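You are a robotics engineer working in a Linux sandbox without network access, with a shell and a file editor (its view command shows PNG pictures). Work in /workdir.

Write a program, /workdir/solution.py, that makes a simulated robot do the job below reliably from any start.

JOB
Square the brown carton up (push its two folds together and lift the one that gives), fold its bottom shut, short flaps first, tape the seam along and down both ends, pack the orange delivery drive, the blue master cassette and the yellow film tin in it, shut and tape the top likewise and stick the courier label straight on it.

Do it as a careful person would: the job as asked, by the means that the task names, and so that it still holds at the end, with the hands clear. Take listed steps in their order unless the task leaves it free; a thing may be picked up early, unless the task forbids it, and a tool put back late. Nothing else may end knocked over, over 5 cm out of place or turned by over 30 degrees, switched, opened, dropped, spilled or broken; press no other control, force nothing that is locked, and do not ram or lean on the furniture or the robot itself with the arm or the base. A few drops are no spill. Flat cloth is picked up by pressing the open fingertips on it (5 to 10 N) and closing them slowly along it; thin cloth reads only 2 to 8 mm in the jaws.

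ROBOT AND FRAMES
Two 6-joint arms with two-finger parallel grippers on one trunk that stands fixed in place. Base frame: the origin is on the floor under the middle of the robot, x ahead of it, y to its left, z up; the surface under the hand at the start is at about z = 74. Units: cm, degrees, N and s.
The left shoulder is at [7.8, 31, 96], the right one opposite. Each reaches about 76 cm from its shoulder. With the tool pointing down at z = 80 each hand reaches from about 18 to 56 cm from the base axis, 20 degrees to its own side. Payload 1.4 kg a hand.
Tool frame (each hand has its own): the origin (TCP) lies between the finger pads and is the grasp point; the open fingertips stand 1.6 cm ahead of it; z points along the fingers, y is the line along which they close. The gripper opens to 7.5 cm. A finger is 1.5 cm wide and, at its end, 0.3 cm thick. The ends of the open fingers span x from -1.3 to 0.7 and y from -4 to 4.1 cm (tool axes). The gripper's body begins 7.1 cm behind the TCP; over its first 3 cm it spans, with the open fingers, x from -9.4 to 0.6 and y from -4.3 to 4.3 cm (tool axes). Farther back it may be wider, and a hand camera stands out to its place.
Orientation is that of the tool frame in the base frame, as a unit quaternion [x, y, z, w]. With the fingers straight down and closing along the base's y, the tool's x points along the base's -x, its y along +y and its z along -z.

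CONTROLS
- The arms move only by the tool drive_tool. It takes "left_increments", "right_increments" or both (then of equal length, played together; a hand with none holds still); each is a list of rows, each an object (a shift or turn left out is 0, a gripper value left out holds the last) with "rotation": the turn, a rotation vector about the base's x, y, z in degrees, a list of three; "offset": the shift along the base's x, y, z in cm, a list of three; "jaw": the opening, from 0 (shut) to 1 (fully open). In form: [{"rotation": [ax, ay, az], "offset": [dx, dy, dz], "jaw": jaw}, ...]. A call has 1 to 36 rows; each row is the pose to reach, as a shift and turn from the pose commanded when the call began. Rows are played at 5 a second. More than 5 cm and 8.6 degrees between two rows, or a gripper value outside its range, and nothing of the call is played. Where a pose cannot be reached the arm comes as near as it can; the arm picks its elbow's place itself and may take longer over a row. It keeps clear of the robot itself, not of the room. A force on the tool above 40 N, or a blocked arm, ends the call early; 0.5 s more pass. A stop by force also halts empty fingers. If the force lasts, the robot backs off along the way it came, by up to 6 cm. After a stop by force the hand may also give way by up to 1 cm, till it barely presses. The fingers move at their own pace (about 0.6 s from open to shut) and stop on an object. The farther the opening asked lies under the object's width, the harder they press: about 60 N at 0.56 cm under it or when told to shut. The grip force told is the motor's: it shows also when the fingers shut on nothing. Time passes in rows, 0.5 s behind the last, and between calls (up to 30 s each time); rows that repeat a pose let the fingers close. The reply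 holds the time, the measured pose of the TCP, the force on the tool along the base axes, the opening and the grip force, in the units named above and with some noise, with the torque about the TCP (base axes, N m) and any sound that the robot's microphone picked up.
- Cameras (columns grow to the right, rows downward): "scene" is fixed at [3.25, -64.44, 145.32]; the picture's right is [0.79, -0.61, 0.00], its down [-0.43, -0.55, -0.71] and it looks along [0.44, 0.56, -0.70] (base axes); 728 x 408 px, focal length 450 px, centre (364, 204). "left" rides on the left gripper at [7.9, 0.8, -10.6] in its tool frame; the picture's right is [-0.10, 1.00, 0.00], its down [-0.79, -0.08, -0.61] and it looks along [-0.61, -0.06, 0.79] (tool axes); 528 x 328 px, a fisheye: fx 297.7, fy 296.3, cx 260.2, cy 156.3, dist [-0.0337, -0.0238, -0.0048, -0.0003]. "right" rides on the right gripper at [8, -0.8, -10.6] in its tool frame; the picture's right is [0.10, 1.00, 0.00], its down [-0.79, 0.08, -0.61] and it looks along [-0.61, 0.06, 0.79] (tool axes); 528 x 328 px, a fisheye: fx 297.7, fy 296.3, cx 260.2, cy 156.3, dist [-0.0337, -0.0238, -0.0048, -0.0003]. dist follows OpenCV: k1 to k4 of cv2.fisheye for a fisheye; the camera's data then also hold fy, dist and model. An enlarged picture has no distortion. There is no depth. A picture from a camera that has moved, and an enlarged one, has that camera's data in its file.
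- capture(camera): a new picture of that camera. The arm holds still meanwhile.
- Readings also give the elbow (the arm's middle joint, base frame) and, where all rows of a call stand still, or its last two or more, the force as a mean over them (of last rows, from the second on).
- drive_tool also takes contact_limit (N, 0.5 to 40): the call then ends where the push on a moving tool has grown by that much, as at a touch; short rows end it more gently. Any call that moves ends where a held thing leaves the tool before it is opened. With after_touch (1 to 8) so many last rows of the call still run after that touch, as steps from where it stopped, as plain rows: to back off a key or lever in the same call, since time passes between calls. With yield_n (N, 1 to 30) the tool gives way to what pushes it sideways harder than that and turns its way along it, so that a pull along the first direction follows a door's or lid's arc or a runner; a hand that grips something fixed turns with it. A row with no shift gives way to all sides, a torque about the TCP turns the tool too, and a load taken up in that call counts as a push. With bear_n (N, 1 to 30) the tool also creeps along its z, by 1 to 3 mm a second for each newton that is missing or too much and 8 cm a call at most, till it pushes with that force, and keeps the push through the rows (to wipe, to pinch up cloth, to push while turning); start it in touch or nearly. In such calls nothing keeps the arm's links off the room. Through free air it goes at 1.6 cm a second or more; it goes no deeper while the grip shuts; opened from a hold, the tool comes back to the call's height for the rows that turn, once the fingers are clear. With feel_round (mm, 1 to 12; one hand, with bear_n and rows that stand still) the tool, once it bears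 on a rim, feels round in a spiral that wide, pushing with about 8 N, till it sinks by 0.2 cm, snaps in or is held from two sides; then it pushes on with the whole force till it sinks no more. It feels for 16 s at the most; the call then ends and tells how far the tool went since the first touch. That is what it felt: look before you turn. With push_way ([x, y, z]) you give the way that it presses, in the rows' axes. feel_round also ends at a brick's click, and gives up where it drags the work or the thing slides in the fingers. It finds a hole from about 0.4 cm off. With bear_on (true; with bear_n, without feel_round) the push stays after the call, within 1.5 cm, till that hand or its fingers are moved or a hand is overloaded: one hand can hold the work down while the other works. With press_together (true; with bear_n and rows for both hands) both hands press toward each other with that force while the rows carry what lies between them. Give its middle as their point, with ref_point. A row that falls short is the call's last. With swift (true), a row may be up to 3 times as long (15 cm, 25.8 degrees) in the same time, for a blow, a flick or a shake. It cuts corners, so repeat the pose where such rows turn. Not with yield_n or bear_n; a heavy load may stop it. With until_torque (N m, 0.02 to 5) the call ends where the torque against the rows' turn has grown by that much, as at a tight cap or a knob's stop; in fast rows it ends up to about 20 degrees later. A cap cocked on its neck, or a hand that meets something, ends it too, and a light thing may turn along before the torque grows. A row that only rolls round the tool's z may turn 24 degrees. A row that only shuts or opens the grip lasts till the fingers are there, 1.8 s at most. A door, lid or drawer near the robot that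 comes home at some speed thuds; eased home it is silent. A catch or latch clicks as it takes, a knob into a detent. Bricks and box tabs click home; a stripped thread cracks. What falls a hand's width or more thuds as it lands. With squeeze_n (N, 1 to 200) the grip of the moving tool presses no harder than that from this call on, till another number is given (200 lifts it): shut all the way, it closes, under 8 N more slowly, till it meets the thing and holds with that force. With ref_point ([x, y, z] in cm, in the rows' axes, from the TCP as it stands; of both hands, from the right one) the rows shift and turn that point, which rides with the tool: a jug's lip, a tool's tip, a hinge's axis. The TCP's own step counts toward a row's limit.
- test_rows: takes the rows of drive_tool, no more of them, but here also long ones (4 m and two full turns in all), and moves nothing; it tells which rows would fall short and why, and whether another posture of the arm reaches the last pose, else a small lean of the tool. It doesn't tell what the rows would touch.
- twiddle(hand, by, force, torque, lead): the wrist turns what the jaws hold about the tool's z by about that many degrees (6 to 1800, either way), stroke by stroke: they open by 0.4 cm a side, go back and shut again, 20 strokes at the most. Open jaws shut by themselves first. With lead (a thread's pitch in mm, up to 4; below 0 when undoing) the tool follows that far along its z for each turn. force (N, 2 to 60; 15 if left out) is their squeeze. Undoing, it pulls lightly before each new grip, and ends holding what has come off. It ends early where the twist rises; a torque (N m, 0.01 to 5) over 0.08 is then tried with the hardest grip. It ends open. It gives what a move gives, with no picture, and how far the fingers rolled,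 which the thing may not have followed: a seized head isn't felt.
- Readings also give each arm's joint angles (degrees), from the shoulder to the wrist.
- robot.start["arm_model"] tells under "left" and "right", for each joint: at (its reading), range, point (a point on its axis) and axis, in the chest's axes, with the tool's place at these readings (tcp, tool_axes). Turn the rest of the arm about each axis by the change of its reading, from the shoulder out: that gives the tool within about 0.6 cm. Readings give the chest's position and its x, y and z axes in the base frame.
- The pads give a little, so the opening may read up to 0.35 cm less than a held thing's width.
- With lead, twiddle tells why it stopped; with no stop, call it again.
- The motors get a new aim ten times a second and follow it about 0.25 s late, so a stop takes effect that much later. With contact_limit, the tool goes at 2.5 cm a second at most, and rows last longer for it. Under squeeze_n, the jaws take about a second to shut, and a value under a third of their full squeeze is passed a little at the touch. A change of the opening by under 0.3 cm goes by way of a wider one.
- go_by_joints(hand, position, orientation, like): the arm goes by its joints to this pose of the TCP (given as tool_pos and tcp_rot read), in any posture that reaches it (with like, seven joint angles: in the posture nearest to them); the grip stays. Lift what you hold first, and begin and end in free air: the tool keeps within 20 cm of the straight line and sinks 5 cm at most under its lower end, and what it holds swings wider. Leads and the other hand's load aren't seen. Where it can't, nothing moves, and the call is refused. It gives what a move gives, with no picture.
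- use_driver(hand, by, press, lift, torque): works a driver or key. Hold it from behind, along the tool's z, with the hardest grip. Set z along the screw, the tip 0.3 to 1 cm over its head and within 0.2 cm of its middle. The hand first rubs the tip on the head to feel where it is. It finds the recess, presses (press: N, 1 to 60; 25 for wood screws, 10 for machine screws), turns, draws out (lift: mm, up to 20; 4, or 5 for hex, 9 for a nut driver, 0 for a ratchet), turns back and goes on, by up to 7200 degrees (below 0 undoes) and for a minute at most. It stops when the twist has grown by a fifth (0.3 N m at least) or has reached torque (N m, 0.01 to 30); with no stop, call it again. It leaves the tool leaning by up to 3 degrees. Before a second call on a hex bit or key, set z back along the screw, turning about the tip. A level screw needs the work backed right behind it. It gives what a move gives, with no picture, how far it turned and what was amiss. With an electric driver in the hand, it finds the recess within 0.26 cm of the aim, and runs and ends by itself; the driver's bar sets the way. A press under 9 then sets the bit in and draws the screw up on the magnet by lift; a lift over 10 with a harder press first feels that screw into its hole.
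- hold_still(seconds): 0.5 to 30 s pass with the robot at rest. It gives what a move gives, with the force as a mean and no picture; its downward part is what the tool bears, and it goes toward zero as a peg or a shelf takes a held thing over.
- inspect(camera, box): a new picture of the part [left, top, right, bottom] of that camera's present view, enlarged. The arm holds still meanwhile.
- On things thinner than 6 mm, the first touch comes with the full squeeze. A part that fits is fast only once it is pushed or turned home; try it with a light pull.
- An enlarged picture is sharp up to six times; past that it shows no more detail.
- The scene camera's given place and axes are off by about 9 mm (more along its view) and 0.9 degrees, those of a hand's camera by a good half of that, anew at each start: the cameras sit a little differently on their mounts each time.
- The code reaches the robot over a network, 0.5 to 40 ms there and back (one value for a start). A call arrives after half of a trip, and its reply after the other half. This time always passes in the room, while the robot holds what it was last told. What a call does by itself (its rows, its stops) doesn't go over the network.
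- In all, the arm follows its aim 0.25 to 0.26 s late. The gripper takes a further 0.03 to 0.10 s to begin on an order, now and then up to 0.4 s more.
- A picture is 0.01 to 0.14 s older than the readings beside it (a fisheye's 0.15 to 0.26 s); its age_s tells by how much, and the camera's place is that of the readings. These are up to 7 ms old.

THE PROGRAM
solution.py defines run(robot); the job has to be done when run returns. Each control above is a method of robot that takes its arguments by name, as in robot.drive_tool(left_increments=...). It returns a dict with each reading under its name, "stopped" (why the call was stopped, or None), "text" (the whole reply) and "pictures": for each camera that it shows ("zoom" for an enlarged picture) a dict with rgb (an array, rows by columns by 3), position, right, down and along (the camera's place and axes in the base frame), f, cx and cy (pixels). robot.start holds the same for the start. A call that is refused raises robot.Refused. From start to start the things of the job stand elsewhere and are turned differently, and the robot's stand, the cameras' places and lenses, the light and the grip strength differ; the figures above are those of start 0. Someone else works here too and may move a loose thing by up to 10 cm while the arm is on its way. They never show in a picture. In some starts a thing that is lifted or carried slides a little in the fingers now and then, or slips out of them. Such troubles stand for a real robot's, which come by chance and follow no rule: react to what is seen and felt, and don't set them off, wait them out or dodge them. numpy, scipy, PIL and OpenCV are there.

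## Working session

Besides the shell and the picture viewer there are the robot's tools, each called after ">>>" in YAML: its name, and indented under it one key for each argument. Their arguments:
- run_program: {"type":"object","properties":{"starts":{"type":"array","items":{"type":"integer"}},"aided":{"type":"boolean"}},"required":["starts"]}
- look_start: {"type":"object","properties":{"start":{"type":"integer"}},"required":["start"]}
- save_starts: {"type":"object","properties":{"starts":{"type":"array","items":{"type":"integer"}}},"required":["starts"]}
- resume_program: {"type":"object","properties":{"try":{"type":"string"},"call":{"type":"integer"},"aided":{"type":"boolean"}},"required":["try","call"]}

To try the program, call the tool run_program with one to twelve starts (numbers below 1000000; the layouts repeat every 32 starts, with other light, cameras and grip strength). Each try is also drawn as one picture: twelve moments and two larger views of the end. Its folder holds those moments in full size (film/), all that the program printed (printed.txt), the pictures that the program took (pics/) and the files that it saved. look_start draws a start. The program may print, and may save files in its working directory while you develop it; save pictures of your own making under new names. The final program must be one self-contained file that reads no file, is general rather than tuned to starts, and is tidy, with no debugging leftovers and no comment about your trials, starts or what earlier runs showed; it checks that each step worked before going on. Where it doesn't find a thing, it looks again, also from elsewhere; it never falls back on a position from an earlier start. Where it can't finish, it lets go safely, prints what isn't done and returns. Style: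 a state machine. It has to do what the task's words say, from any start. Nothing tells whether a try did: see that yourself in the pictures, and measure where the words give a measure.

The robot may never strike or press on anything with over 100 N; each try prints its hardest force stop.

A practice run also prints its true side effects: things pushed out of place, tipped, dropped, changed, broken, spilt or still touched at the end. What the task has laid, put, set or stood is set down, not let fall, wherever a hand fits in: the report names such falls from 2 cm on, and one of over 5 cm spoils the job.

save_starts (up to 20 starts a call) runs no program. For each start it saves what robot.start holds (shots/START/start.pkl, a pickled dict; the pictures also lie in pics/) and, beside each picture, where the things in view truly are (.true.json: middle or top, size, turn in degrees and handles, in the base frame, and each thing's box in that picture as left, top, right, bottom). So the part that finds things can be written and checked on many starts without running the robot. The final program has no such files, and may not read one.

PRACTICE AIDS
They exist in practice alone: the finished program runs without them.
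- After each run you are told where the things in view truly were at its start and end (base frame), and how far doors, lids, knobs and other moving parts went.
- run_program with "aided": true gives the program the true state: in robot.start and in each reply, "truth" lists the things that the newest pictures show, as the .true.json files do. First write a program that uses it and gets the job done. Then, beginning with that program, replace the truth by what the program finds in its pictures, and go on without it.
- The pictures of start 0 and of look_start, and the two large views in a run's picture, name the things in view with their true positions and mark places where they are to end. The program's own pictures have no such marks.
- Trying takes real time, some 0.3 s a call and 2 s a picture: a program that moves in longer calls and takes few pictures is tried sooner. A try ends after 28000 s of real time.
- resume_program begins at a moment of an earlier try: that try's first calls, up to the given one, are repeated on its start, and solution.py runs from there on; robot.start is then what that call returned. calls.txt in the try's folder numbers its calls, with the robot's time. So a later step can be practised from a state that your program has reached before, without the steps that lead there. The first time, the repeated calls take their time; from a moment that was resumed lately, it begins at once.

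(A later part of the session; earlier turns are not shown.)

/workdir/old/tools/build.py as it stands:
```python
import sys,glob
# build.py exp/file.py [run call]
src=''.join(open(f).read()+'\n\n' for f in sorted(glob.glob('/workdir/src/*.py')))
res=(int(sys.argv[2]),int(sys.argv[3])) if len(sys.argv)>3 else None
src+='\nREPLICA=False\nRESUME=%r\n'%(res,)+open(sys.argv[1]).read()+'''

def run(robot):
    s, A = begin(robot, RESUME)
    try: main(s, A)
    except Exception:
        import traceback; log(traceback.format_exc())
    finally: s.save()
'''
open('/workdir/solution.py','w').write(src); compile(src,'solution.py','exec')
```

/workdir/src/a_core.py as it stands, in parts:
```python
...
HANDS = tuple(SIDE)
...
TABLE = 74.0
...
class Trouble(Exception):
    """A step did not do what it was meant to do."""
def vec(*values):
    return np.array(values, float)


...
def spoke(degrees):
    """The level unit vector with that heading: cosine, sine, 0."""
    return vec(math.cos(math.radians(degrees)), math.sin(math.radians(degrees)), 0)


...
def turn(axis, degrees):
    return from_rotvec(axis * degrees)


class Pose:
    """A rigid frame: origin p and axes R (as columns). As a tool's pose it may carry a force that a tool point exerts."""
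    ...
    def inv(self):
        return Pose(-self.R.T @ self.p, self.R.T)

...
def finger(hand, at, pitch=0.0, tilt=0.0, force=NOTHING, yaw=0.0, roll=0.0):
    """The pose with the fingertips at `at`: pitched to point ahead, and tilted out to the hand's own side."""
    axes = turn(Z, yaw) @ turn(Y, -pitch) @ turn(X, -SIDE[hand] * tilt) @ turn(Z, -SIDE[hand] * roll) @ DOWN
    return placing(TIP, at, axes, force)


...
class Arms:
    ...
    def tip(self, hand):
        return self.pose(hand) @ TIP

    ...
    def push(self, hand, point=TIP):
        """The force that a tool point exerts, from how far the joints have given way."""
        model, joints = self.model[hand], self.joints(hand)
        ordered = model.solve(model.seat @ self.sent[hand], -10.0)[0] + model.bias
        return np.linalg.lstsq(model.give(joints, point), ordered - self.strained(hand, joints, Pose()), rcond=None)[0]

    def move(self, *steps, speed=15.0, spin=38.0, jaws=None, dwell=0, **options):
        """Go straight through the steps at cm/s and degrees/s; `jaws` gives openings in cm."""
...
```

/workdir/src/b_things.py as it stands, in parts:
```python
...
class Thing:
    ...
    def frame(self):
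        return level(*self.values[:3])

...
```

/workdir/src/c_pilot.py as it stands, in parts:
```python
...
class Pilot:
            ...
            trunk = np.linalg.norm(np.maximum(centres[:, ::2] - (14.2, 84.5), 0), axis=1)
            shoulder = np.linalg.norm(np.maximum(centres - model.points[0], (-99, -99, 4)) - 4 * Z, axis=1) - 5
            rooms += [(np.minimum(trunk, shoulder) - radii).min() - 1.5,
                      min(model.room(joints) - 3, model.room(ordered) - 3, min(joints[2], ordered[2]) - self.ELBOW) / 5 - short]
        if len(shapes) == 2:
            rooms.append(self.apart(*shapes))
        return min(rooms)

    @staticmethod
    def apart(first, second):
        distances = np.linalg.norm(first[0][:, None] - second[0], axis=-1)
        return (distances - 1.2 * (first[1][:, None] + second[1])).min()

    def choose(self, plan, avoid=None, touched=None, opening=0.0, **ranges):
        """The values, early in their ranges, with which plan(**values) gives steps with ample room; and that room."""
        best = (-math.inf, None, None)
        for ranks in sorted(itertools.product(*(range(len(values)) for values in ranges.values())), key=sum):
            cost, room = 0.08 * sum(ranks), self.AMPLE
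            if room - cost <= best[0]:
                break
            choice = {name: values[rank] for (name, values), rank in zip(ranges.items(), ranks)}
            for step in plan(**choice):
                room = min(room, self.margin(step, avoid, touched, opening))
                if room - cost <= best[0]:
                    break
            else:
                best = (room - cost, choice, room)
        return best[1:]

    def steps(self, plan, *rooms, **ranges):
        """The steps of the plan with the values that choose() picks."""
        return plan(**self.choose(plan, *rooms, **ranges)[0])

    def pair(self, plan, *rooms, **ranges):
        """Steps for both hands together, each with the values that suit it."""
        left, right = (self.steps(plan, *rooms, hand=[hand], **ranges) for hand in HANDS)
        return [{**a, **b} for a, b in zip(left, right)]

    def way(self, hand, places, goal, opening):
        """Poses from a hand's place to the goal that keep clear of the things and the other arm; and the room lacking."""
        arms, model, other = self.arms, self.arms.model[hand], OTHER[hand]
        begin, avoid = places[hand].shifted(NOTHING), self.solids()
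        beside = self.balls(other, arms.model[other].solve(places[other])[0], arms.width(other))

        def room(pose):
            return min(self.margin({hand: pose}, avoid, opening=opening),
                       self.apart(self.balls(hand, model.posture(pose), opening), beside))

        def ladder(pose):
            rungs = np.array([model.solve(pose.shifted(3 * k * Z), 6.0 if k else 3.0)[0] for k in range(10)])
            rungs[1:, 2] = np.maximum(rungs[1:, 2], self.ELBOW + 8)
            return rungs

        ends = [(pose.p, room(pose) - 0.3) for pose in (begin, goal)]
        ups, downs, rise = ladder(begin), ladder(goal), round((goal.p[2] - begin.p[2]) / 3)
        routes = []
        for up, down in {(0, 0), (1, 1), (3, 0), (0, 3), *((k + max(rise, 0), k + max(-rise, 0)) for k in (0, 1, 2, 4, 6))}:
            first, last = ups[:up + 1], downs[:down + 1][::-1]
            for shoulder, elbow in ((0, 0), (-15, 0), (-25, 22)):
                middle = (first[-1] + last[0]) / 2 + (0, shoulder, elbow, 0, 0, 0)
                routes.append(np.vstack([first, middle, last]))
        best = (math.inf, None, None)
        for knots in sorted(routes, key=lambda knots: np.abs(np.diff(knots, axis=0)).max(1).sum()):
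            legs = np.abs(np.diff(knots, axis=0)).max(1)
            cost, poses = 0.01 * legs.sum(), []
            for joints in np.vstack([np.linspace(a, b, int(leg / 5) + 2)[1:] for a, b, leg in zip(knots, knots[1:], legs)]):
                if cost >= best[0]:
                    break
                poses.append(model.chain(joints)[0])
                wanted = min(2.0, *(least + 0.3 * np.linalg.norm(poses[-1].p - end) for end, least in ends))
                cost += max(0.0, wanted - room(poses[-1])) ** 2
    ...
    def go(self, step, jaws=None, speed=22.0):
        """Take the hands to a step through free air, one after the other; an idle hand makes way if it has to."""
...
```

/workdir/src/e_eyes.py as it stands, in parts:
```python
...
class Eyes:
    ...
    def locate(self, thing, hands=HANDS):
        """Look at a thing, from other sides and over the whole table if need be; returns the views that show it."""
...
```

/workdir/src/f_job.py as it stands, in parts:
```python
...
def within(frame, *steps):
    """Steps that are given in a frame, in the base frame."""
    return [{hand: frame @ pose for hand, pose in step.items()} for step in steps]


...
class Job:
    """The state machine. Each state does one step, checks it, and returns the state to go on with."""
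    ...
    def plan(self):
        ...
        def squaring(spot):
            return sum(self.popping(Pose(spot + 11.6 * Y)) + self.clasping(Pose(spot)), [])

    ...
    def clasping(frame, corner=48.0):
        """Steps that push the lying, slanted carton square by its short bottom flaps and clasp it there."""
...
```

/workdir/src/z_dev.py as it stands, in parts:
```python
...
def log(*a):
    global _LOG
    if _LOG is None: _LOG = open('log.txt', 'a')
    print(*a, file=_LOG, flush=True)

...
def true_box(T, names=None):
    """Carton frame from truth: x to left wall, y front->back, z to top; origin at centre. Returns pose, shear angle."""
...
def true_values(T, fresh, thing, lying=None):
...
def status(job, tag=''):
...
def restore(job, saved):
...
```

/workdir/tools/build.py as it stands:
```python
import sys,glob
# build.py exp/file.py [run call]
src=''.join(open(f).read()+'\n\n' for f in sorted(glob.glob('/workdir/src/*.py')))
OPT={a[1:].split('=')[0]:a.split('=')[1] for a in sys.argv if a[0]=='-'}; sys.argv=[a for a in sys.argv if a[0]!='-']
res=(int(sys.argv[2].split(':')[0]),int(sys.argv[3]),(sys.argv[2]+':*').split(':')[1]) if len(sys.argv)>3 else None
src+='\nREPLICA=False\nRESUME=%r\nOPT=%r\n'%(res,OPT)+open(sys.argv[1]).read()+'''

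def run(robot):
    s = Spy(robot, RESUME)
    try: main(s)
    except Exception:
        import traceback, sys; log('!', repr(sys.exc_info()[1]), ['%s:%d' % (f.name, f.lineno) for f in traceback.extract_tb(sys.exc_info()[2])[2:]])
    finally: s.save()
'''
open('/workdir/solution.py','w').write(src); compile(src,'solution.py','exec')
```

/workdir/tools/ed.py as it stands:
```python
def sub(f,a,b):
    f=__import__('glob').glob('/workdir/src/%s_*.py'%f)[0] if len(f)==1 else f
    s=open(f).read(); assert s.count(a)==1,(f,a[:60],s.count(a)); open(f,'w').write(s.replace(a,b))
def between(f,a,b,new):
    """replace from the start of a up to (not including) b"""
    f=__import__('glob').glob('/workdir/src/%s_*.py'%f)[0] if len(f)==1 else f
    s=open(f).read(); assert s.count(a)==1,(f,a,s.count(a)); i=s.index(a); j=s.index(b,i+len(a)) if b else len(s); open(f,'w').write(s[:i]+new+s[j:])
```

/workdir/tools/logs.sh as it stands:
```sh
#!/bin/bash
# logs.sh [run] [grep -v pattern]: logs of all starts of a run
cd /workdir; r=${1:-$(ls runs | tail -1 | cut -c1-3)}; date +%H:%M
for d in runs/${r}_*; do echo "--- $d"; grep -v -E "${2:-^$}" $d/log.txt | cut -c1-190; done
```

```bash
cd /workdir && cat > exp/p2.py <<'E'
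exec(open('/workdir/exp/a2.py').read())
def trial(job,s,al,l0,l1,r0,rel):
    A=job.arms; c=job.carton; c.values=true_values(s.T,s.fresh,c)
    an=c.frame@Pose(11.6*X,turn(Z,-90))
    def st(a,F,span,z=.1,dn=0):
        d=turn(X,-a)@-Y; k=a/al
        return within(an,{'left':finger('left',z*Z,10,l0+k*(l1-l0),vec(0,.6*F*d[1],(-3-.3*F)*(z<1))),'right':finger('right',span*d+z*Z,10,r0+k*(rel-al-r0),-F*d-dn*Z)})[0]
    job.pilot.go(st(0,0,36.4,4),dict.fromkeys(HANDS,0)); A.move(st(0,0,36.4,dn=2),speed=6); A.move(st(0,1,33,dn=2),st(0,8,33,dn=2),speed=3)
    span=np.linalg.norm(A.tip('left')-A.tip('right')); an=Pose((*A.tip('left')[:2],TABLE),an.R)
    A.move(st(5,8,span),speed=3); A.move(*(st(a,8,span) for a in np.linspace(5,al,4)),speed=6); o=[]
    for F in range(10,37,2):
        A.move(st(al,F,span),speed=4); B,th=true_box(s.T,s.fresh)
        o.append('F%d/%.0f a%.0f th%.1f e%.1f'%(F,np.linalg.norm(A.push('right')),-math.degrees(math.asin(B.R[2,0])),th,(B.inv()@A.tip('right'))[1]))
        if th>4 or B.p[2]<75: break
    log((al,l0,l1,r0,rel),'span %.1f'%span,o[0],'|',*o[-2:]); status(job)
def main(s):
    job=Job(s); restore(job,s.saved)
    q=open('/workdir/tmp/queue.txt').read().split('\n'); open('/workdir/tmp/queue.txt','w').write('\n'.join(q[1:]))
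    trial(job,s,*eval(q[0]))
E
printf '15,30,35,18,0\n15,30,35,0,-15\n15,45,55,18,0\n' > tmp/queue.txt; python3 tools/build.py exp/p2.py 53:5 102
```

```text
(no output)
```

>>> resume_program:
  try: "053_start5"
  call: 102
  aided: true

```text
start 5: the program ran to its end; ended at 134 s after 13 calls; force stops 0; side effects: cc carton is still touched; cc carton right is still touched; cc carton left is still touched; cc carton back is still touched; picture: runs/055_start5/film.png
truly, at the start (base frame, cm): orange delivery drive middle [38.9, 9.4, 75.0], turned 58.0 degrees; brown carton inside top [47.9, -6.2, 80.8], turned -93.0 degrees; blue master cassette middle [40.5, 21.5, 74.8], turned -37.0 degrees; yellow film tin middle [53.3, 9.1, 75.0], turned 163.0 degrees; courier label middle [62.1, 20.7, 81.5], turned -57.0 degrees; brown carton front bottom flap middle [44.0, -6.0, 74.2], turned to 0.0 degrees (shut 90.0, open 0.0); brown carton left bottom flap middle [44.6, -2.5, 74.8], turned to 0.0 degrees (shut 90.0, open 0.0); brown carton back bottom flap middle [43.3, -19.0, 75.0], turned to 0.0 degrees (shut 90.0, open 0.0); brown carton right bottom flap middle [43.5, -22.5, 74.4], turned to -0.0 degrees (shut 90.0, open 0.0); brown carton left wall middle [52.3, -2.9, 74.8], turned to 2.0 degrees (shut 90.0, open 0.0); brown carton back wall middle [51.4, -19.4, 75.0], turned to 178.0 degrees (shut 90.0, open 0.0); brown carton left top flap middle [60.1, -3.3, 74.8], turned to 0.0 degrees (shut 90.0, open 0.0); brown carton front top flap middle [60.3, -6.9, 74.2], turned to 0.0 degrees (shut 90.0, open 0.0); brown carton back top flap middle [59.6, -19.8, 75.0], turned to 0.0 degrees (shut 90.0, open 0.0); brown carton right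 top flap middle [59.0, -23.3, 74.4], turned to -0.0 degrees (shut 90.0, open 0.0); red tape gun middle [48.1, -37.0, 76.9], turned 1.0 degrees
truly, at the end (base frame, cm): brown carton middle [42.6, -1.9, 74.2], turned -90.0 degrees; orange delivery drive middle [38.6, 34.1, 75.0], turned 63.0 degrees; brown carton inside top [38.4, -1.9, 80.9], turned -90.0 degrees; blue master cassette middle [41.0, 46.4, 74.8], turned 0.0 degrees; yellow film tin middle [49.1, 34.5, 75.0], turned 138.0 degrees; courier label middle [62.1, 20.7, 81.5], turned -57.0 degrees; brown carton left wall middle [42.6, 3.2, 78.7], turned to 40.0 degrees (shut 90.0, open 0.0); brown carton right wall middle [42.5, -17.1, 78.4], turned to 40.0 degrees (shut 90.0, open 0.0); brown carton left bottom flap middle [34.9, 3.2, 78.7], turned to -0.0 degrees (shut 90.0, open 0.0); brown carton back wall middle [42.6, -11.9, 82.9], turned to 140.1 degrees (shut 90.0, open 0.0); brown carton left top flap middle [50.3, 3.2, 78.7], turned to -0.0 degrees (shut 90.0, open 0.0); brown carton right bottom flap middle [34.8, -17.0, 78.4], turned to 0.0 degrees (shut 90.0, open 0.0); brown carton right top flap middle [50.3, -17.1, 78.4], turned to -0.0 degrees (shut 90.0, open 0.0); brown carton back bottom flap middle [34.4, -11.9, 82.9], turned to -0.0 degrees (shut 90.0, open 0.0); brown carton back top flap middle [50.7, -12.0, 82.9], turned to -0.0 degrees (shut 90.0, open 0.0); brown carton front bottom flap middle [34.5, -1.9, 74.2], turned to 0.6 degrees (shut 90.0, open 0.0)
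truly, parts that move: brown carton front bottom flap turns from 90 (shut) to 0 (open) degrees: 0 at the start, 0 to 0.6 on the way, 0.6 at the end; brown carton left bottom flap turns from 90 (shut) to 0 (open) degrees: 0 at the start, 0 to 0 on the way, -0 at the end; brown carton back bottom flap turns from 90 (shut) to 0 (open) degrees: 0 at the start, 0 to 0 on the way, -0 at the end; brown carton right bottom flap turns from 90 (shut) to 0 (open) degrees: -0 at the start, -0 to -0 on the way, 0 at the end; brown carton left wall turns from 90 (shut) to 0 (open) degrees: 2 at the start, 2 to 40 on the way, 40 at the end; brown carton back wall turns from 90 (shut) to 0 (open) degrees: 178 at the start, 140.1 to 178 on the way, 140.1 at the end; brown carton left top flap turns from 90 (shut) to 0 (open) degrees: 0 at the start, 0 to 0 on the way, -0 at the end; brown carton front top flap turns from 90 (shut) to 0 (open) degrees: 0 at the start, 0 to 0.2 on the way, 0.2 at the end
```

```bash
cd /workdir && tools/logs.sh; cat tmp/queue.txt
```

```text
07:24
--- runs/055_start5
(15, 30, 35, 18, 0) span 31.9 F10/9 a14 th2.0 e-0.2 | F20/19 a14 th2.0 e-0.2 F22/18 a-0 th40.0 e3.5
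#115 t134  L[14.1,-4.6,-0.7] F-12,-9,0 w0.0| R[-14.4,3.5,-0.1] F17,-5,-0 w0.0|  box 42.6,-6.9,78.5 y-0 r0 p90 th40
15,30,35,0,-15
15,45,55,18,0
```

>>> resume_program:
  try: "053_start5"
  call: 102
  aided: true

```text
start 5: the program ran to its end; ended at 134 s after 12 calls; force stops 0; side effects: none; picture: runs/056_start5/film.png
truly, at the start (base frame, cm): orange delivery drive middle [38.9, 9.4, 75.0], turned 58.0 degrees; brown carton inside top [47.9, -6.2, 80.8], turned -93.0 degrees; blue master cassette middle [40.5, 21.5, 74.8], turned -37.0 degrees; yellow film tin middle [53.3, 9.1, 75.0], turned 163.0 degrees; courier label middle [62.1, 20.7, 81.5], turned -57.0 degrees; brown carton front bottom flap middle [44.0, -6.0, 74.2], turned to 0.0 degrees (shut 90.0, open 0.0); brown carton left bottom flap middle [44.6, -2.5, 74.8], turned to 0.0 degrees (shut 90.0, open 0.0); brown carton back bottom flap middle [43.3, -19.0, 75.0], turned to 0.0 degrees (shut 90.0, open 0.0); brown carton right bottom flap middle [43.5, -22.5, 74.4], turned to -0.0 degrees (shut 90.0, open 0.0); brown carton left wall middle [52.3, -2.9, 74.8], turned to 2.0 degrees (shut 90.0, open 0.0); brown carton back wall middle [51.4, -19.4, 75.0], turned to 178.0 degrees (shut 90.0, open 0.0); brown carton left top flap middle [60.1, -3.3, 74.8], turned to 0.0 degrees (shut 90.0, open 0.0); brown carton front top flap middle [60.3, -6.9, 74.2], turned to 0.0 degrees (shut 90.0, open 0.0); brown carton back top flap middle [59.6, -19.8, 75.0], turned to 0.0 degrees (shut 90.0, open 0.0); brown carton right top flap middle [59.0, -23.3, 74.4], turned to -0.0 degrees (shut 90.0, open 0.0); red tape gun middle [48.1, -37.0, 76.9], turned 1.0 degrees
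truly, at the end (base frame, cm): brown carton middle [42.7, -2.1, 74.2], turned -91.0 degrees; orange delivery drive middle [38.6, 34.1, 75.0], turned 63.0 degrees; brown carton inside top [38.5, -2.0, 80.8], turned -91.0 degrees; blue master cassette middle [41.0, 46.4, 74.8], turned 0.0 degrees; yellow film tin middle [49.1, 34.5, 75.0], turned 138.0 degrees; courier label middle [62.1, 20.7, 81.5], turned -57.0 degrees; brown carton left wall middle [42.7, 1.5, 75.7], turned to 10.2 degrees (shut 90.0, open 0.0); brown carton right wall middle [42.5, -18.5, 75.3], turned to 10.2 degrees (shut 90.0, open 0.0); brown carton left bottom flap middle [35.0, 1.6, 75.7], turned to 0.0 degrees (shut 90.0, open 0.0); brown carton back wall middle [42.5, -14.9, 76.9], turned to 169.8 degrees (shut 90.0, open 0.0); brown carton left top flap middle [50.5, 1.4, 75.7], turned to -0.0 degrees (shut 90.0, open 0.0); brown carton right bottom flap middle [34.7, -18.4, 75.3], turned to -0.0 degrees (shut 90.0, open 0.0); brown carton right top flap middle [50.2, -18.6, 75.3], turned to -0.0 degrees (shut 90.0, open 0.0); brown carton back bottom flap middle [34.4, -14.8, 76.9], turned to -0.0 degrees (shut 90.0, open 0.0); brown carton front bottom flap middle [34.6, -2.0, 74.2], turned to 0.1 degrees (shut 90.0, open 0.0); brown carton back top flap middle [50.7, -15.0, 76.9], turned to -0.0 degrees (shut 90.0, open 0.0)
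truly, parts that move: brown carton front bottom flap turns from 90 (shut) to 0 (open) degrees: 0 at the start, 0 to 0.1 on the way, 0.1 at the end; brown carton left bottom flap turns from 90 (shut) to 0 (open) degrees: 0 at the start, 0 to 0 on the way, 0 at the end; brown carton back bottom flap turns from 90 (shut) to 0 (open) degrees: 0 at the start, 0 to 0 on the way, -0 at the end; brown carton right bottom flap turns from 90 (shut) to 0 (open) degrees: -0 at the start, -0 to -0 on the way, -0 at the end; brown carton left wall turns from 90 (shut) to 0 (open) degrees: 2 at the start, 2 to 10.2 on the way, 10.2 at the end; brown carton back wall turns from 90 (shut) to 0 (open) degrees: 178 at the start, 169.8 to 178 on the way, 169.8 at the end; brown carton left top flap turns from 90 (shut) to 0 (open) degrees: 0 at the start, 0 to 0 on the way, -0 at the end; brown carton front top flap turns from 90 (shut) to 0 (open) degrees: 0 at the start, 0 to 0.1 on the way, 0.1 at the end
```

>>> resume_program:
  try: "053_start5"
  call: 102
  aided: true

```text
start 5: the program ran to its end; ended at 134 s after 13 calls; force stops 0; side effects: cc carton is still touched; cc carton right is still touched; cc carton left is still touched; cc carton back is still touched; picture: runs/057_start5/film.png
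truly, at the start (base frame, cm): orange delivery drive middle [38.9, 9.4, 75.0], turned 58.0 degrees; brown carton inside top [47.9, -6.2, 80.8], turned -93.0 degrees; blue master cassette middle [40.5, 21.5, 74.8], turned -37.0 degrees; yellow film tin middle [53.3, 9.1, 75.0], turned 163.0 degrees; courier label middle [62.1, 20.7, 81.5], turned -57.0 degrees; brown carton front bottom flap middle [44.0, -6.0, 74.2], turned to 0.0 degrees (shut 90.0, open 0.0); brown carton left bottom flap middle [44.6, -2.5, 74.8], turned to 0.0 degrees (shut 90.0, open 0.0); brown carton back bottom flap middle [43.3, -19.0, 75.0], turned to 0.0 degrees (shut 90.0, open 0.0); brown carton right bottom flap middle [43.5, -22.5, 74.4], turned to -0.0 degrees (shut 90.0, open 0.0); brown carton left wall middle [52.3, -2.9, 74.8], turned to 2.0 degrees (shut 90.0, open 0.0); brown carton back wall middle [51.4, -19.4, 75.0], turned to 178.0 degrees (shut 90.0, open 0.0); brown carton left top flap middle [60.1, -3.3, 74.8], turned to 0.0 degrees (shut 90.0, open 0.0); brown carton front top flap middle [60.3, -6.9, 74.2], turned to 0.0 degrees (shut 90.0, open 0.0); brown carton back top flap middle [59.6, -19.8, 75.0], turned to 0.0 degrees (shut 90.0, open 0.0); brown carton right top flap middle [59.0, -23.3, 74.4], turned to -0.0 degrees (shut 90.0, open 0.0); red tape gun middle [48.1, -37.0, 76.9], turned 1.0 degrees
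truly, at the end (base frame, cm): brown carton middle [43.0, -1.2, 74.5], turned -91.0 degrees; orange delivery drive middle [38.6, 34.1, 75.0], turned 63.0 degrees; brown carton inside top [38.8, -0.9, 81.2], turned -91.0 degrees; blue master cassette middle [41.0, 46.4, 74.8], turned 0.0 degrees; yellow film tin middle [49.1, 34.5, 75.0], turned 138.0 degrees; courier label middle [62.1, 20.7, 81.5], turned -57.0 degrees; brown carton left wall middle [43.1, 3.6, 78.3], turned to 33.4 degrees (shut 90.0, open 0.0); brown carton right wall middle [42.8, -16.6, 78.6], turned to 33.4 degrees (shut 90.0, open 0.0); brown carton back wall middle [42.8, -11.8, 82.4], turned to 146.6 degrees (shut 90.0, open 0.0); brown carton left bottom flap middle [35.3, 3.7, 78.3], turned to 0.0 degrees (shut 90.0, open 0.0); brown carton right bottom flap middle [35.0, -16.5, 78.6], turned to 0.0 degrees (shut 90.0, open 0.0); brown carton left top flap middle [50.8, 3.5, 78.3], turned to 0.0 degrees (shut 90.0, open 0.0); brown carton right top flap middle [50.5, -16.7, 78.6], turned to 0.0 degrees (shut 90.0, open 0.0); brown carton back bottom flap middle [34.7, -11.7, 82.4], turned to -0.0 degrees (shut 90.0, open 0.0); brown carton back top flap middle [50.9, -11.9, 82.4], turned to -0.0 degrees (shut 90.0, open 0.0); brown carton front bottom flap middle [34.9, -1.1, 74.5], turned to 0.1 degrees (shut 90.0, open 0.0)
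truly, parts that move: brown carton front bottom flap turns from 90 (shut) to 0 (open) degrees: 0 at the start, 0 to 0.1 on the way, 0.1 at the end; brown carton left bottom flap turns from 90 (shut) to 0 (open) degrees: 0 at the start, 0 to 0 on the way, 0 at the end; brown carton back bottom flap turns from 90 (shut) to 0 (open) degrees: 0 at the start, 0 to 0 on the way, -0 at the end; brown carton right bottom flap turns from 90 (shut) to 0 (open) degrees: -0 at the start, -0 to -0 on the way, 0 at the end; brown carton left wall turns from 90 (shut) to 0 (open) degrees: 2 at the start, 2 to 33.4 on the way, 33.4 at the end; brown carton back wall turns from 90 (shut) to 0 (open) degrees: 178 at the start, 146.6 to 178 on the way, 146.6 at the end; brown carton left top flap turns from 90 (shut) to 0 (open) degrees: 0 at the start, 0 to 0 on the way, 0 at the end; brown carton front top flap turns from 90 (shut) to 0 (open) degrees: 0 at the start, 0 to 0 on the way, 0 at the end
```

```bash
cd /workdir && tools/logs.sh 056; tools/logs.sh 057
```

```text
07:27
--- runs/056_start5
  #114 stopped: stopped in row 1 (right hand): the arm was blocked (hand on something outside); the commanded pose is now the measured one
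! Trouble('stopped in row 1 (right hand): the arm was blocked (hand on something outside); the commanded pose is now the measured one') ['trial:1840', 'move:253', 'play:269']
07:27
--- runs/057_start5
(15, 45, 55, 18, 0) span 32.0 F10/9 a14 th2.0 e-0.2 | F20/17 a14 th2.0 e-0.2 F22/17 a2 th33.4 e3.0
#115 t134  L[14.5,-4.1,-0.6] F-16,-11,1 w0.0| R[-15.0,3.0,-0.2] F17,-4,-0 w0.0|  box 42.9,-6.5,78.4 y-1 r-2 p90 th33
```

```bash
cd /workdir && cat tools/ed.py
python3 - <<'E'
import sys; sys.path.insert(0,'tools')
from ed import *
between('f','    @staticmethod\n    def popping','    @staticmethod\n    def clasping','''    @staticmethod
    def popping(anchor, span=33.0):
        """Steps that push the flat carton against the left fingertips, lift its right fold, push it open and let go."""
        def step(angle, length, push):
            along = turn(X, -angle) @ -Y
            return {"left": finger("left", 0.1 * Z, 10, 30 + 0.5 * angle, 0.6 * push * along[1] * Y - (3 + 0.3 * push) * Z),
                    "right": finger("right", length * along + 0.1 * Z, 10, 18 - 1.9 * angle, -push * along - 2 * Z * (angle == 0))}

        def beside(height):
            return {"left": finger("left", height * Z, 10, 30), "right": finger("right", (0, -36.4, height), 10, 18)}

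        def opening(corner, push):
            c, s, _ = spoke(corner)
            return {"left": finger("left", 0.1 * Z, 10, 50, vec(0, -0.6 * push, -4)),
                    "right": finger("right", (0, -21 - 13 * c, 13 * s - 2.3), 10, -3, push * Y)}

        away = {"left": finger("left", (0, 3.5, 5), 10, 50), "right": finger("right", (0, -31, 14), 10, 0)}
        phases = ([beside(4), step(0, 36.4, 0)], [step(0, span, 1), step(0, span, 8)],
                  [step(angle, span, 8) for angle in (5, 10, 15, 20)], [step(20, span, push) for push in range(12, 35, 2)],
                  [opening(corner, 4) for corner in (58, 72, 86, 100)], [opening(70, 1), opening(52, 0), away])
        return [within(anchor, *phase) for phase in phases]

    def square_up(self):
        carton, arms = self.carton, self.arms

        def span():
            return np.linalg.norm(arms.tip("left") - arms.tip("right"))

        anchor = carton.frame @ Pose(11.6 * X, turn(Z, -90))
        lower, close, *_ = self.popping(anchor)
        self.pilot.go(lower[0], dict.fromkeys(HANDS, 0))
        arms.move(lower[1], speed=6)
        arms.move(*close, speed=3)
        if not 30.0 < span() < 33.8:
            raise Trouble("the flat carton is not between the fingertips")
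        _, _, lift, harder, push, leave = self.popping(Pose((*arms.tip("left")[:2], TABLE), anchor.R), span())
        arms.move(lift[0], speed=3)
        arms.move(*lift[1:], speed=6)
        for step in harder:
            before = span()
            arms.move(step, speed=4)
            if span() < min(before - 0.8, 30.5):
                break
        else:
            arms.move(*lift[::-1], *close[::-1], *lower[::-1], speed=6)
            raise Trouble("the folds did not give")
        arms.move(*push, speed=6)
        arms.move(*leave, speed=8)
        carton.values[3] = carton.SLANTED
        self.eyes.locate(carton)
        if carton.values[3] < 25:
            raise Trouble("the carton stayed flat")
        return self.stand_up

''')
sub('f','return sum(self.popping(Pose(spot + 11.6 * Y)) + self.clasping(Pose(spot)), [])','return [step for phase in self.popping(Pose(spot + 11.6 * Y)) + self.clasping(Pose(spot)) for step in phase[:7]]')
E
cat src/c_pilot.py
```

```text
def sub(f,a,b):
    f=__import__('glob').glob('/workdir/src/%s_*.py'%f)[0] if len(f)==1 else f
    s=open(f).read(); assert s.count(a)==1,(f,a[:60],s.count(a)); open(f,'w').write(s.replace(a,b))
def between(f,a,b,new):
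    """replace from the start of a up to (not including) b"""
    f=__import__('glob').glob('/workdir/src/%s_*.py'%f)[0] if len(f)==1 else f
    s=open(f).read(); assert s.count(a)==1,(f,a,s.count(a)); i=s.index(a); j=s.index(b,i+len(a)) if b else len(s); open(f,'w').write(s[:i]+new+s[j:])
# ---------------------------------------------------------------- finding poses and ways that keep clear

class Pilot:
    """Rates poses by the room that they leave, picks among plans, and takes the hands through free air."""

    AMPLE = 1.5
    ELBOW = 38.0  # with the elbow bent less than this, the force reading is wild
    # Balls that fill a hand, in the tool frame: x, y, z, radius, and the share of the opening that adds to y.
    HAND = np.array([(x, side * y, z, radius, side * share)
                     for x, y, z, radius, share in ((-0.3, 0.1, 1.1, 0.6, 0.5), (-1.0, 0.2, -1.2, 1.2, 0.5),
                                                    (-2.0, 0.4, -4.2, 1.8, 0.5), (-8.3, 0.6, -7.0, 1.7, 0.5),
                                                    (-1.0, 2.8, -8.7, 1.8, 0), (-7.8, 2.8, -8.7, 1.8, 0))
                     for side in (1, -1)]
                    + [(-4.4, 0, -12.5, 3.5, 0), (3.5, 0, -12.2, 1.2, 0), (8.7, 0, -11.6, 2.5, 0)])
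    FINGERS = 6  # so many of the balls are the fingers' ends

    def __init__(self, arms, things):
        self.arms, self.things = arms, things
        self.cargo = {hand: np.empty((0, 4)) for hand in HANDS}  # balls round what a hand carries

    def solids(self, *spared):
        return Solids([part for thing in self.things if thing not in spared and thing.values is not None
                       for part in thing.parts()])

    def balls(self, hand, joints, opening):
        """Centres and radii of balls round a hand, its cargo, wrist and forearm."""
        pose, points, axes = self.arms.model[hand].chain(joints)
        own = np.vstack([self.HAND[:, :4] + np.outer(self.HAND[:, 4], (0, opening, 0, 0)), self.cargo[hand]])
        elbow = points[2] + 6 * unit(np.cross(points[3] - points[2], axes[2]))
        centres = np.vstack([pose @ own[:, :3], points[4], np.linspace(points[3], elbow, 4)])
        return centres, np.r_[own[:, 3], 6.0, 6.0, 4.0, 4.0, 5.0]

    def margin(self, step, avoid=None, touched=None, opening=0.0):
        """The least room in cm at a step, to joint limits (at five degrees a cm), the robot, the table and solids.

        Only the fingers may come near the `touched` solids.
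        """
        rooms, shapes = [], []
        for hand, pose in step.items():
            model = self.arms.model[hand]
            joints = model.posture(pose)
            centres, radii = self.balls(hand, joints, opening)
            shapes.append((centres, radii))
            short = np.linalg.norm(centres[:2].mean(0) - pose @ self.HAND[:2, :3].mean(0))
            rooms.append((centres[:, 2] - radii)[self.FINGERS:len(self.HAND)].min() - TABLE + 1.0)
            if avoid:
                rooms.append((avoid.distance(centres) - radii).min())
            if touched:
                rooms.append((touched.distance(centres) - radii)[self.FINGERS:len(self.HAND)].min() + 1.0)
            ordered = self.arms.strained(hand, joints, pose)
            if pose.force.any():
                centres = self.balls(hand, ordered, opening)[0]
            trunk = np.linalg.norm(np.maximum(centres[:, ::2] - (14.2, 84.5), 0), axis=1)
            shoulder = np.linalg.norm(np.maximum(centres - model.points[0], (-99, -99, 4)) - 4 * Z, axis=1) - 5
            rooms += [(np.minimum(trunk, shoulder) - radii).min() - 1.5,
                      min(model.room(joints) - 3, model.room(ordered) - 3, min(joints[2], ordered[2]) - self.ELBOW) / 5 - short]
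        if len(shapes) == 2:
            rooms.append(self.apart(*shapes))
        return min(rooms)

    @staticmethod
    def apart(first, second):
        distances = np.linalg.norm(first[0][:, None] - second[0], axis=-1)
        return (distances - 1.2 * (first[1][:, None] + second[1])).min()

    def choose(self, plan, avoid=None, touched=None, opening=0.0, **ranges):
        """The values, early in their ranges, with which plan(**values) gives steps with ample room; and that room."""
        best = (-math.inf, None, None)
        for ranks in sorted(itertools.product(*(range(len(values)) for values in ranges.values())), key=sum):
            cost, room = 0.08 * sum(ranks), self.AMPLE
            if room - cost <= best[0]:
                break
            choice = {name: values[rank] for (name, values), rank in zip(ranges.items(), ranks)}
            for step in plan(**choice):
                room = min(room, self.margin(step, avoid, touched, opening))
                if room - cost <= best[0]:
                    break
            else:
                best = (room - cost, choice, room)
        return best[1:]

    def steps(self, plan, *rooms, **ranges):
        """The steps of the plan with the values that choose() picks."""
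        return plan(**self.choose(plan, *rooms, **ranges)[0])

    def pair(self, plan, *rooms, **ranges):
        """Steps for both hands together, each with the values that suit it."""
        left, right = (self.steps(plan, *rooms, hand=[hand], **ranges) for hand in HANDS)
        return [{**a, **b} for a, b in zip(left, right)]

    def way(self, hand, places, goal, opening):
        """Poses from a hand's place to the goal that keep clear of the things and the other arm; and the room lacking."""
        arms, model, other = self.arms, self.arms.model[hand], OTHER[hand]
        begin, avoid = places[hand].shifted(NOTHING), self.solids()
        beside = self.balls(other, arms.model[other].solve(places[other])[0], arms.width(other))

        def room(pose):
            return min(self.margin({hand: pose}, avoid, opening=opening),
                       self.apart(self.balls(hand, model.posture(pose), opening), beside))

        def ladder(pose):
            rungs = np.array([model.solve(pose.shifted(3 * k * Z), 6.0 if k else 3.0)[0] for k in range(10)])
            rungs[1:, 2] = np.maximum(rungs[1:, 2], self.ELBOW + 8)
            return rungs

        ends = [(pose.p, room(pose) - 0.3) for pose in (begin, goal)]
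        ups, downs, rise = ladder(begin), ladder(goal), round((goal.p[2] - begin.p[2]) / 3)
        routes = []
        for up, down in {(0, 0), (1, 1), (3, 0), (0, 3), *((k + max(rise, 0), k + max(-rise, 0)) for k in (0, 1, 2, 4, 6))}:
            first, last = ups[:up + 1], downs[:down + 1][::-1]
            for shoulder, elbow in ((0, 0), (-15, 0), (-25, 22)):
                middle = (first[-1] + last[0]) / 2 + (0, shoulder, elbow, 0, 0, 0)
                routes.append(np.vstack([first, middle, last]))
        best = (math.inf, None, None)
        for knots in sorted(routes, key=lambda knots: np.abs(np.diff(knots, axis=0)).max(1).sum()):
            legs = np.abs(np.diff(knots, axis=0)).max(1)
            cost, poses = 0.01 * legs.sum(), []
            for joints in np.vstack([np.linspace(a, b, int(leg / 5) + 2)[1:] for a, b, leg in zip(knots, knots[1:], legs)]):
                if cost >= best[0]:
                    break
                poses.append(model.chain(joints)[0])
                wanted = min(2.0, *(least + 0.3 * np.linalg.norm(poses[-1].p - end) for end, least in ends))
                cost += max(0.0, wanted - room(poses[-1])) ** 2
            if cost < best[0]:
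                best = (cost, poses[:-1] + [goal], cost - 0.01 * legs.sum())
        return best[1], best[2] + max(0.0, -self.apart(self.balls(hand, downs[0], opening), beside)) ** 2

    def go(self, step, jaws=None, speed=22.0):
        """Take the hands to a step through free air, one after the other; an idle hand makes way if it has to."""
        arms, jaws = self.arms, jaws or {}
        orders = [list(order) for order in itertools.permutations(step.items())]
        orders += [[(other, self.parked(other)), *order] for order in orders for other in [OTHER[order[0][0]]]
                   if not arms.aim[other].force.any() and not len(self.cargo[other])]
        best = (math.inf, None)
        for order in orders:
            places, legs, lack = dict(arms.aim), [], 0.0
            for hand, goal in order:
                if hand in jaws or (places[hand].gap(goal) > (0.1, 0.5)).any():
                    poses, lacking = self.way(hand, places, goal, max(arms.width(hand), jaws.get(hand, 0)))
                    places[hand], lack = goal, lack + lacking
                    legs.append((hand, poses))
            best = min(best, (lack, legs), key=lambda option: option[0])
            if lack < 0.5:
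                break
        for hand, poses in best[1]:
            arms.move(*({hand: pose} for pose in poses), speed=speed, spin=41, jaws={hand: jaws[hand]} if hand in jaws else {})

    @staticmethod
    def parked(hand):
        return finger(hand, (34, 36 * SIDE[hand], 95), 15)

    def park(self, *hands):
        self.go({hand: self.parked(hand) for hand in hands or HANDS})

    def outward(self, hand, point):
        """The heading from a hand's shoulder to a point."""
        return heading(point - self.arms.model[hand].points[0])

    def reach(self, hand, points):
        """The level distance from a hand's shoulder to points."""
        return np.linalg.norm((points - self.arms.model[hand].points[0])[..., :2], axis=-1)
```

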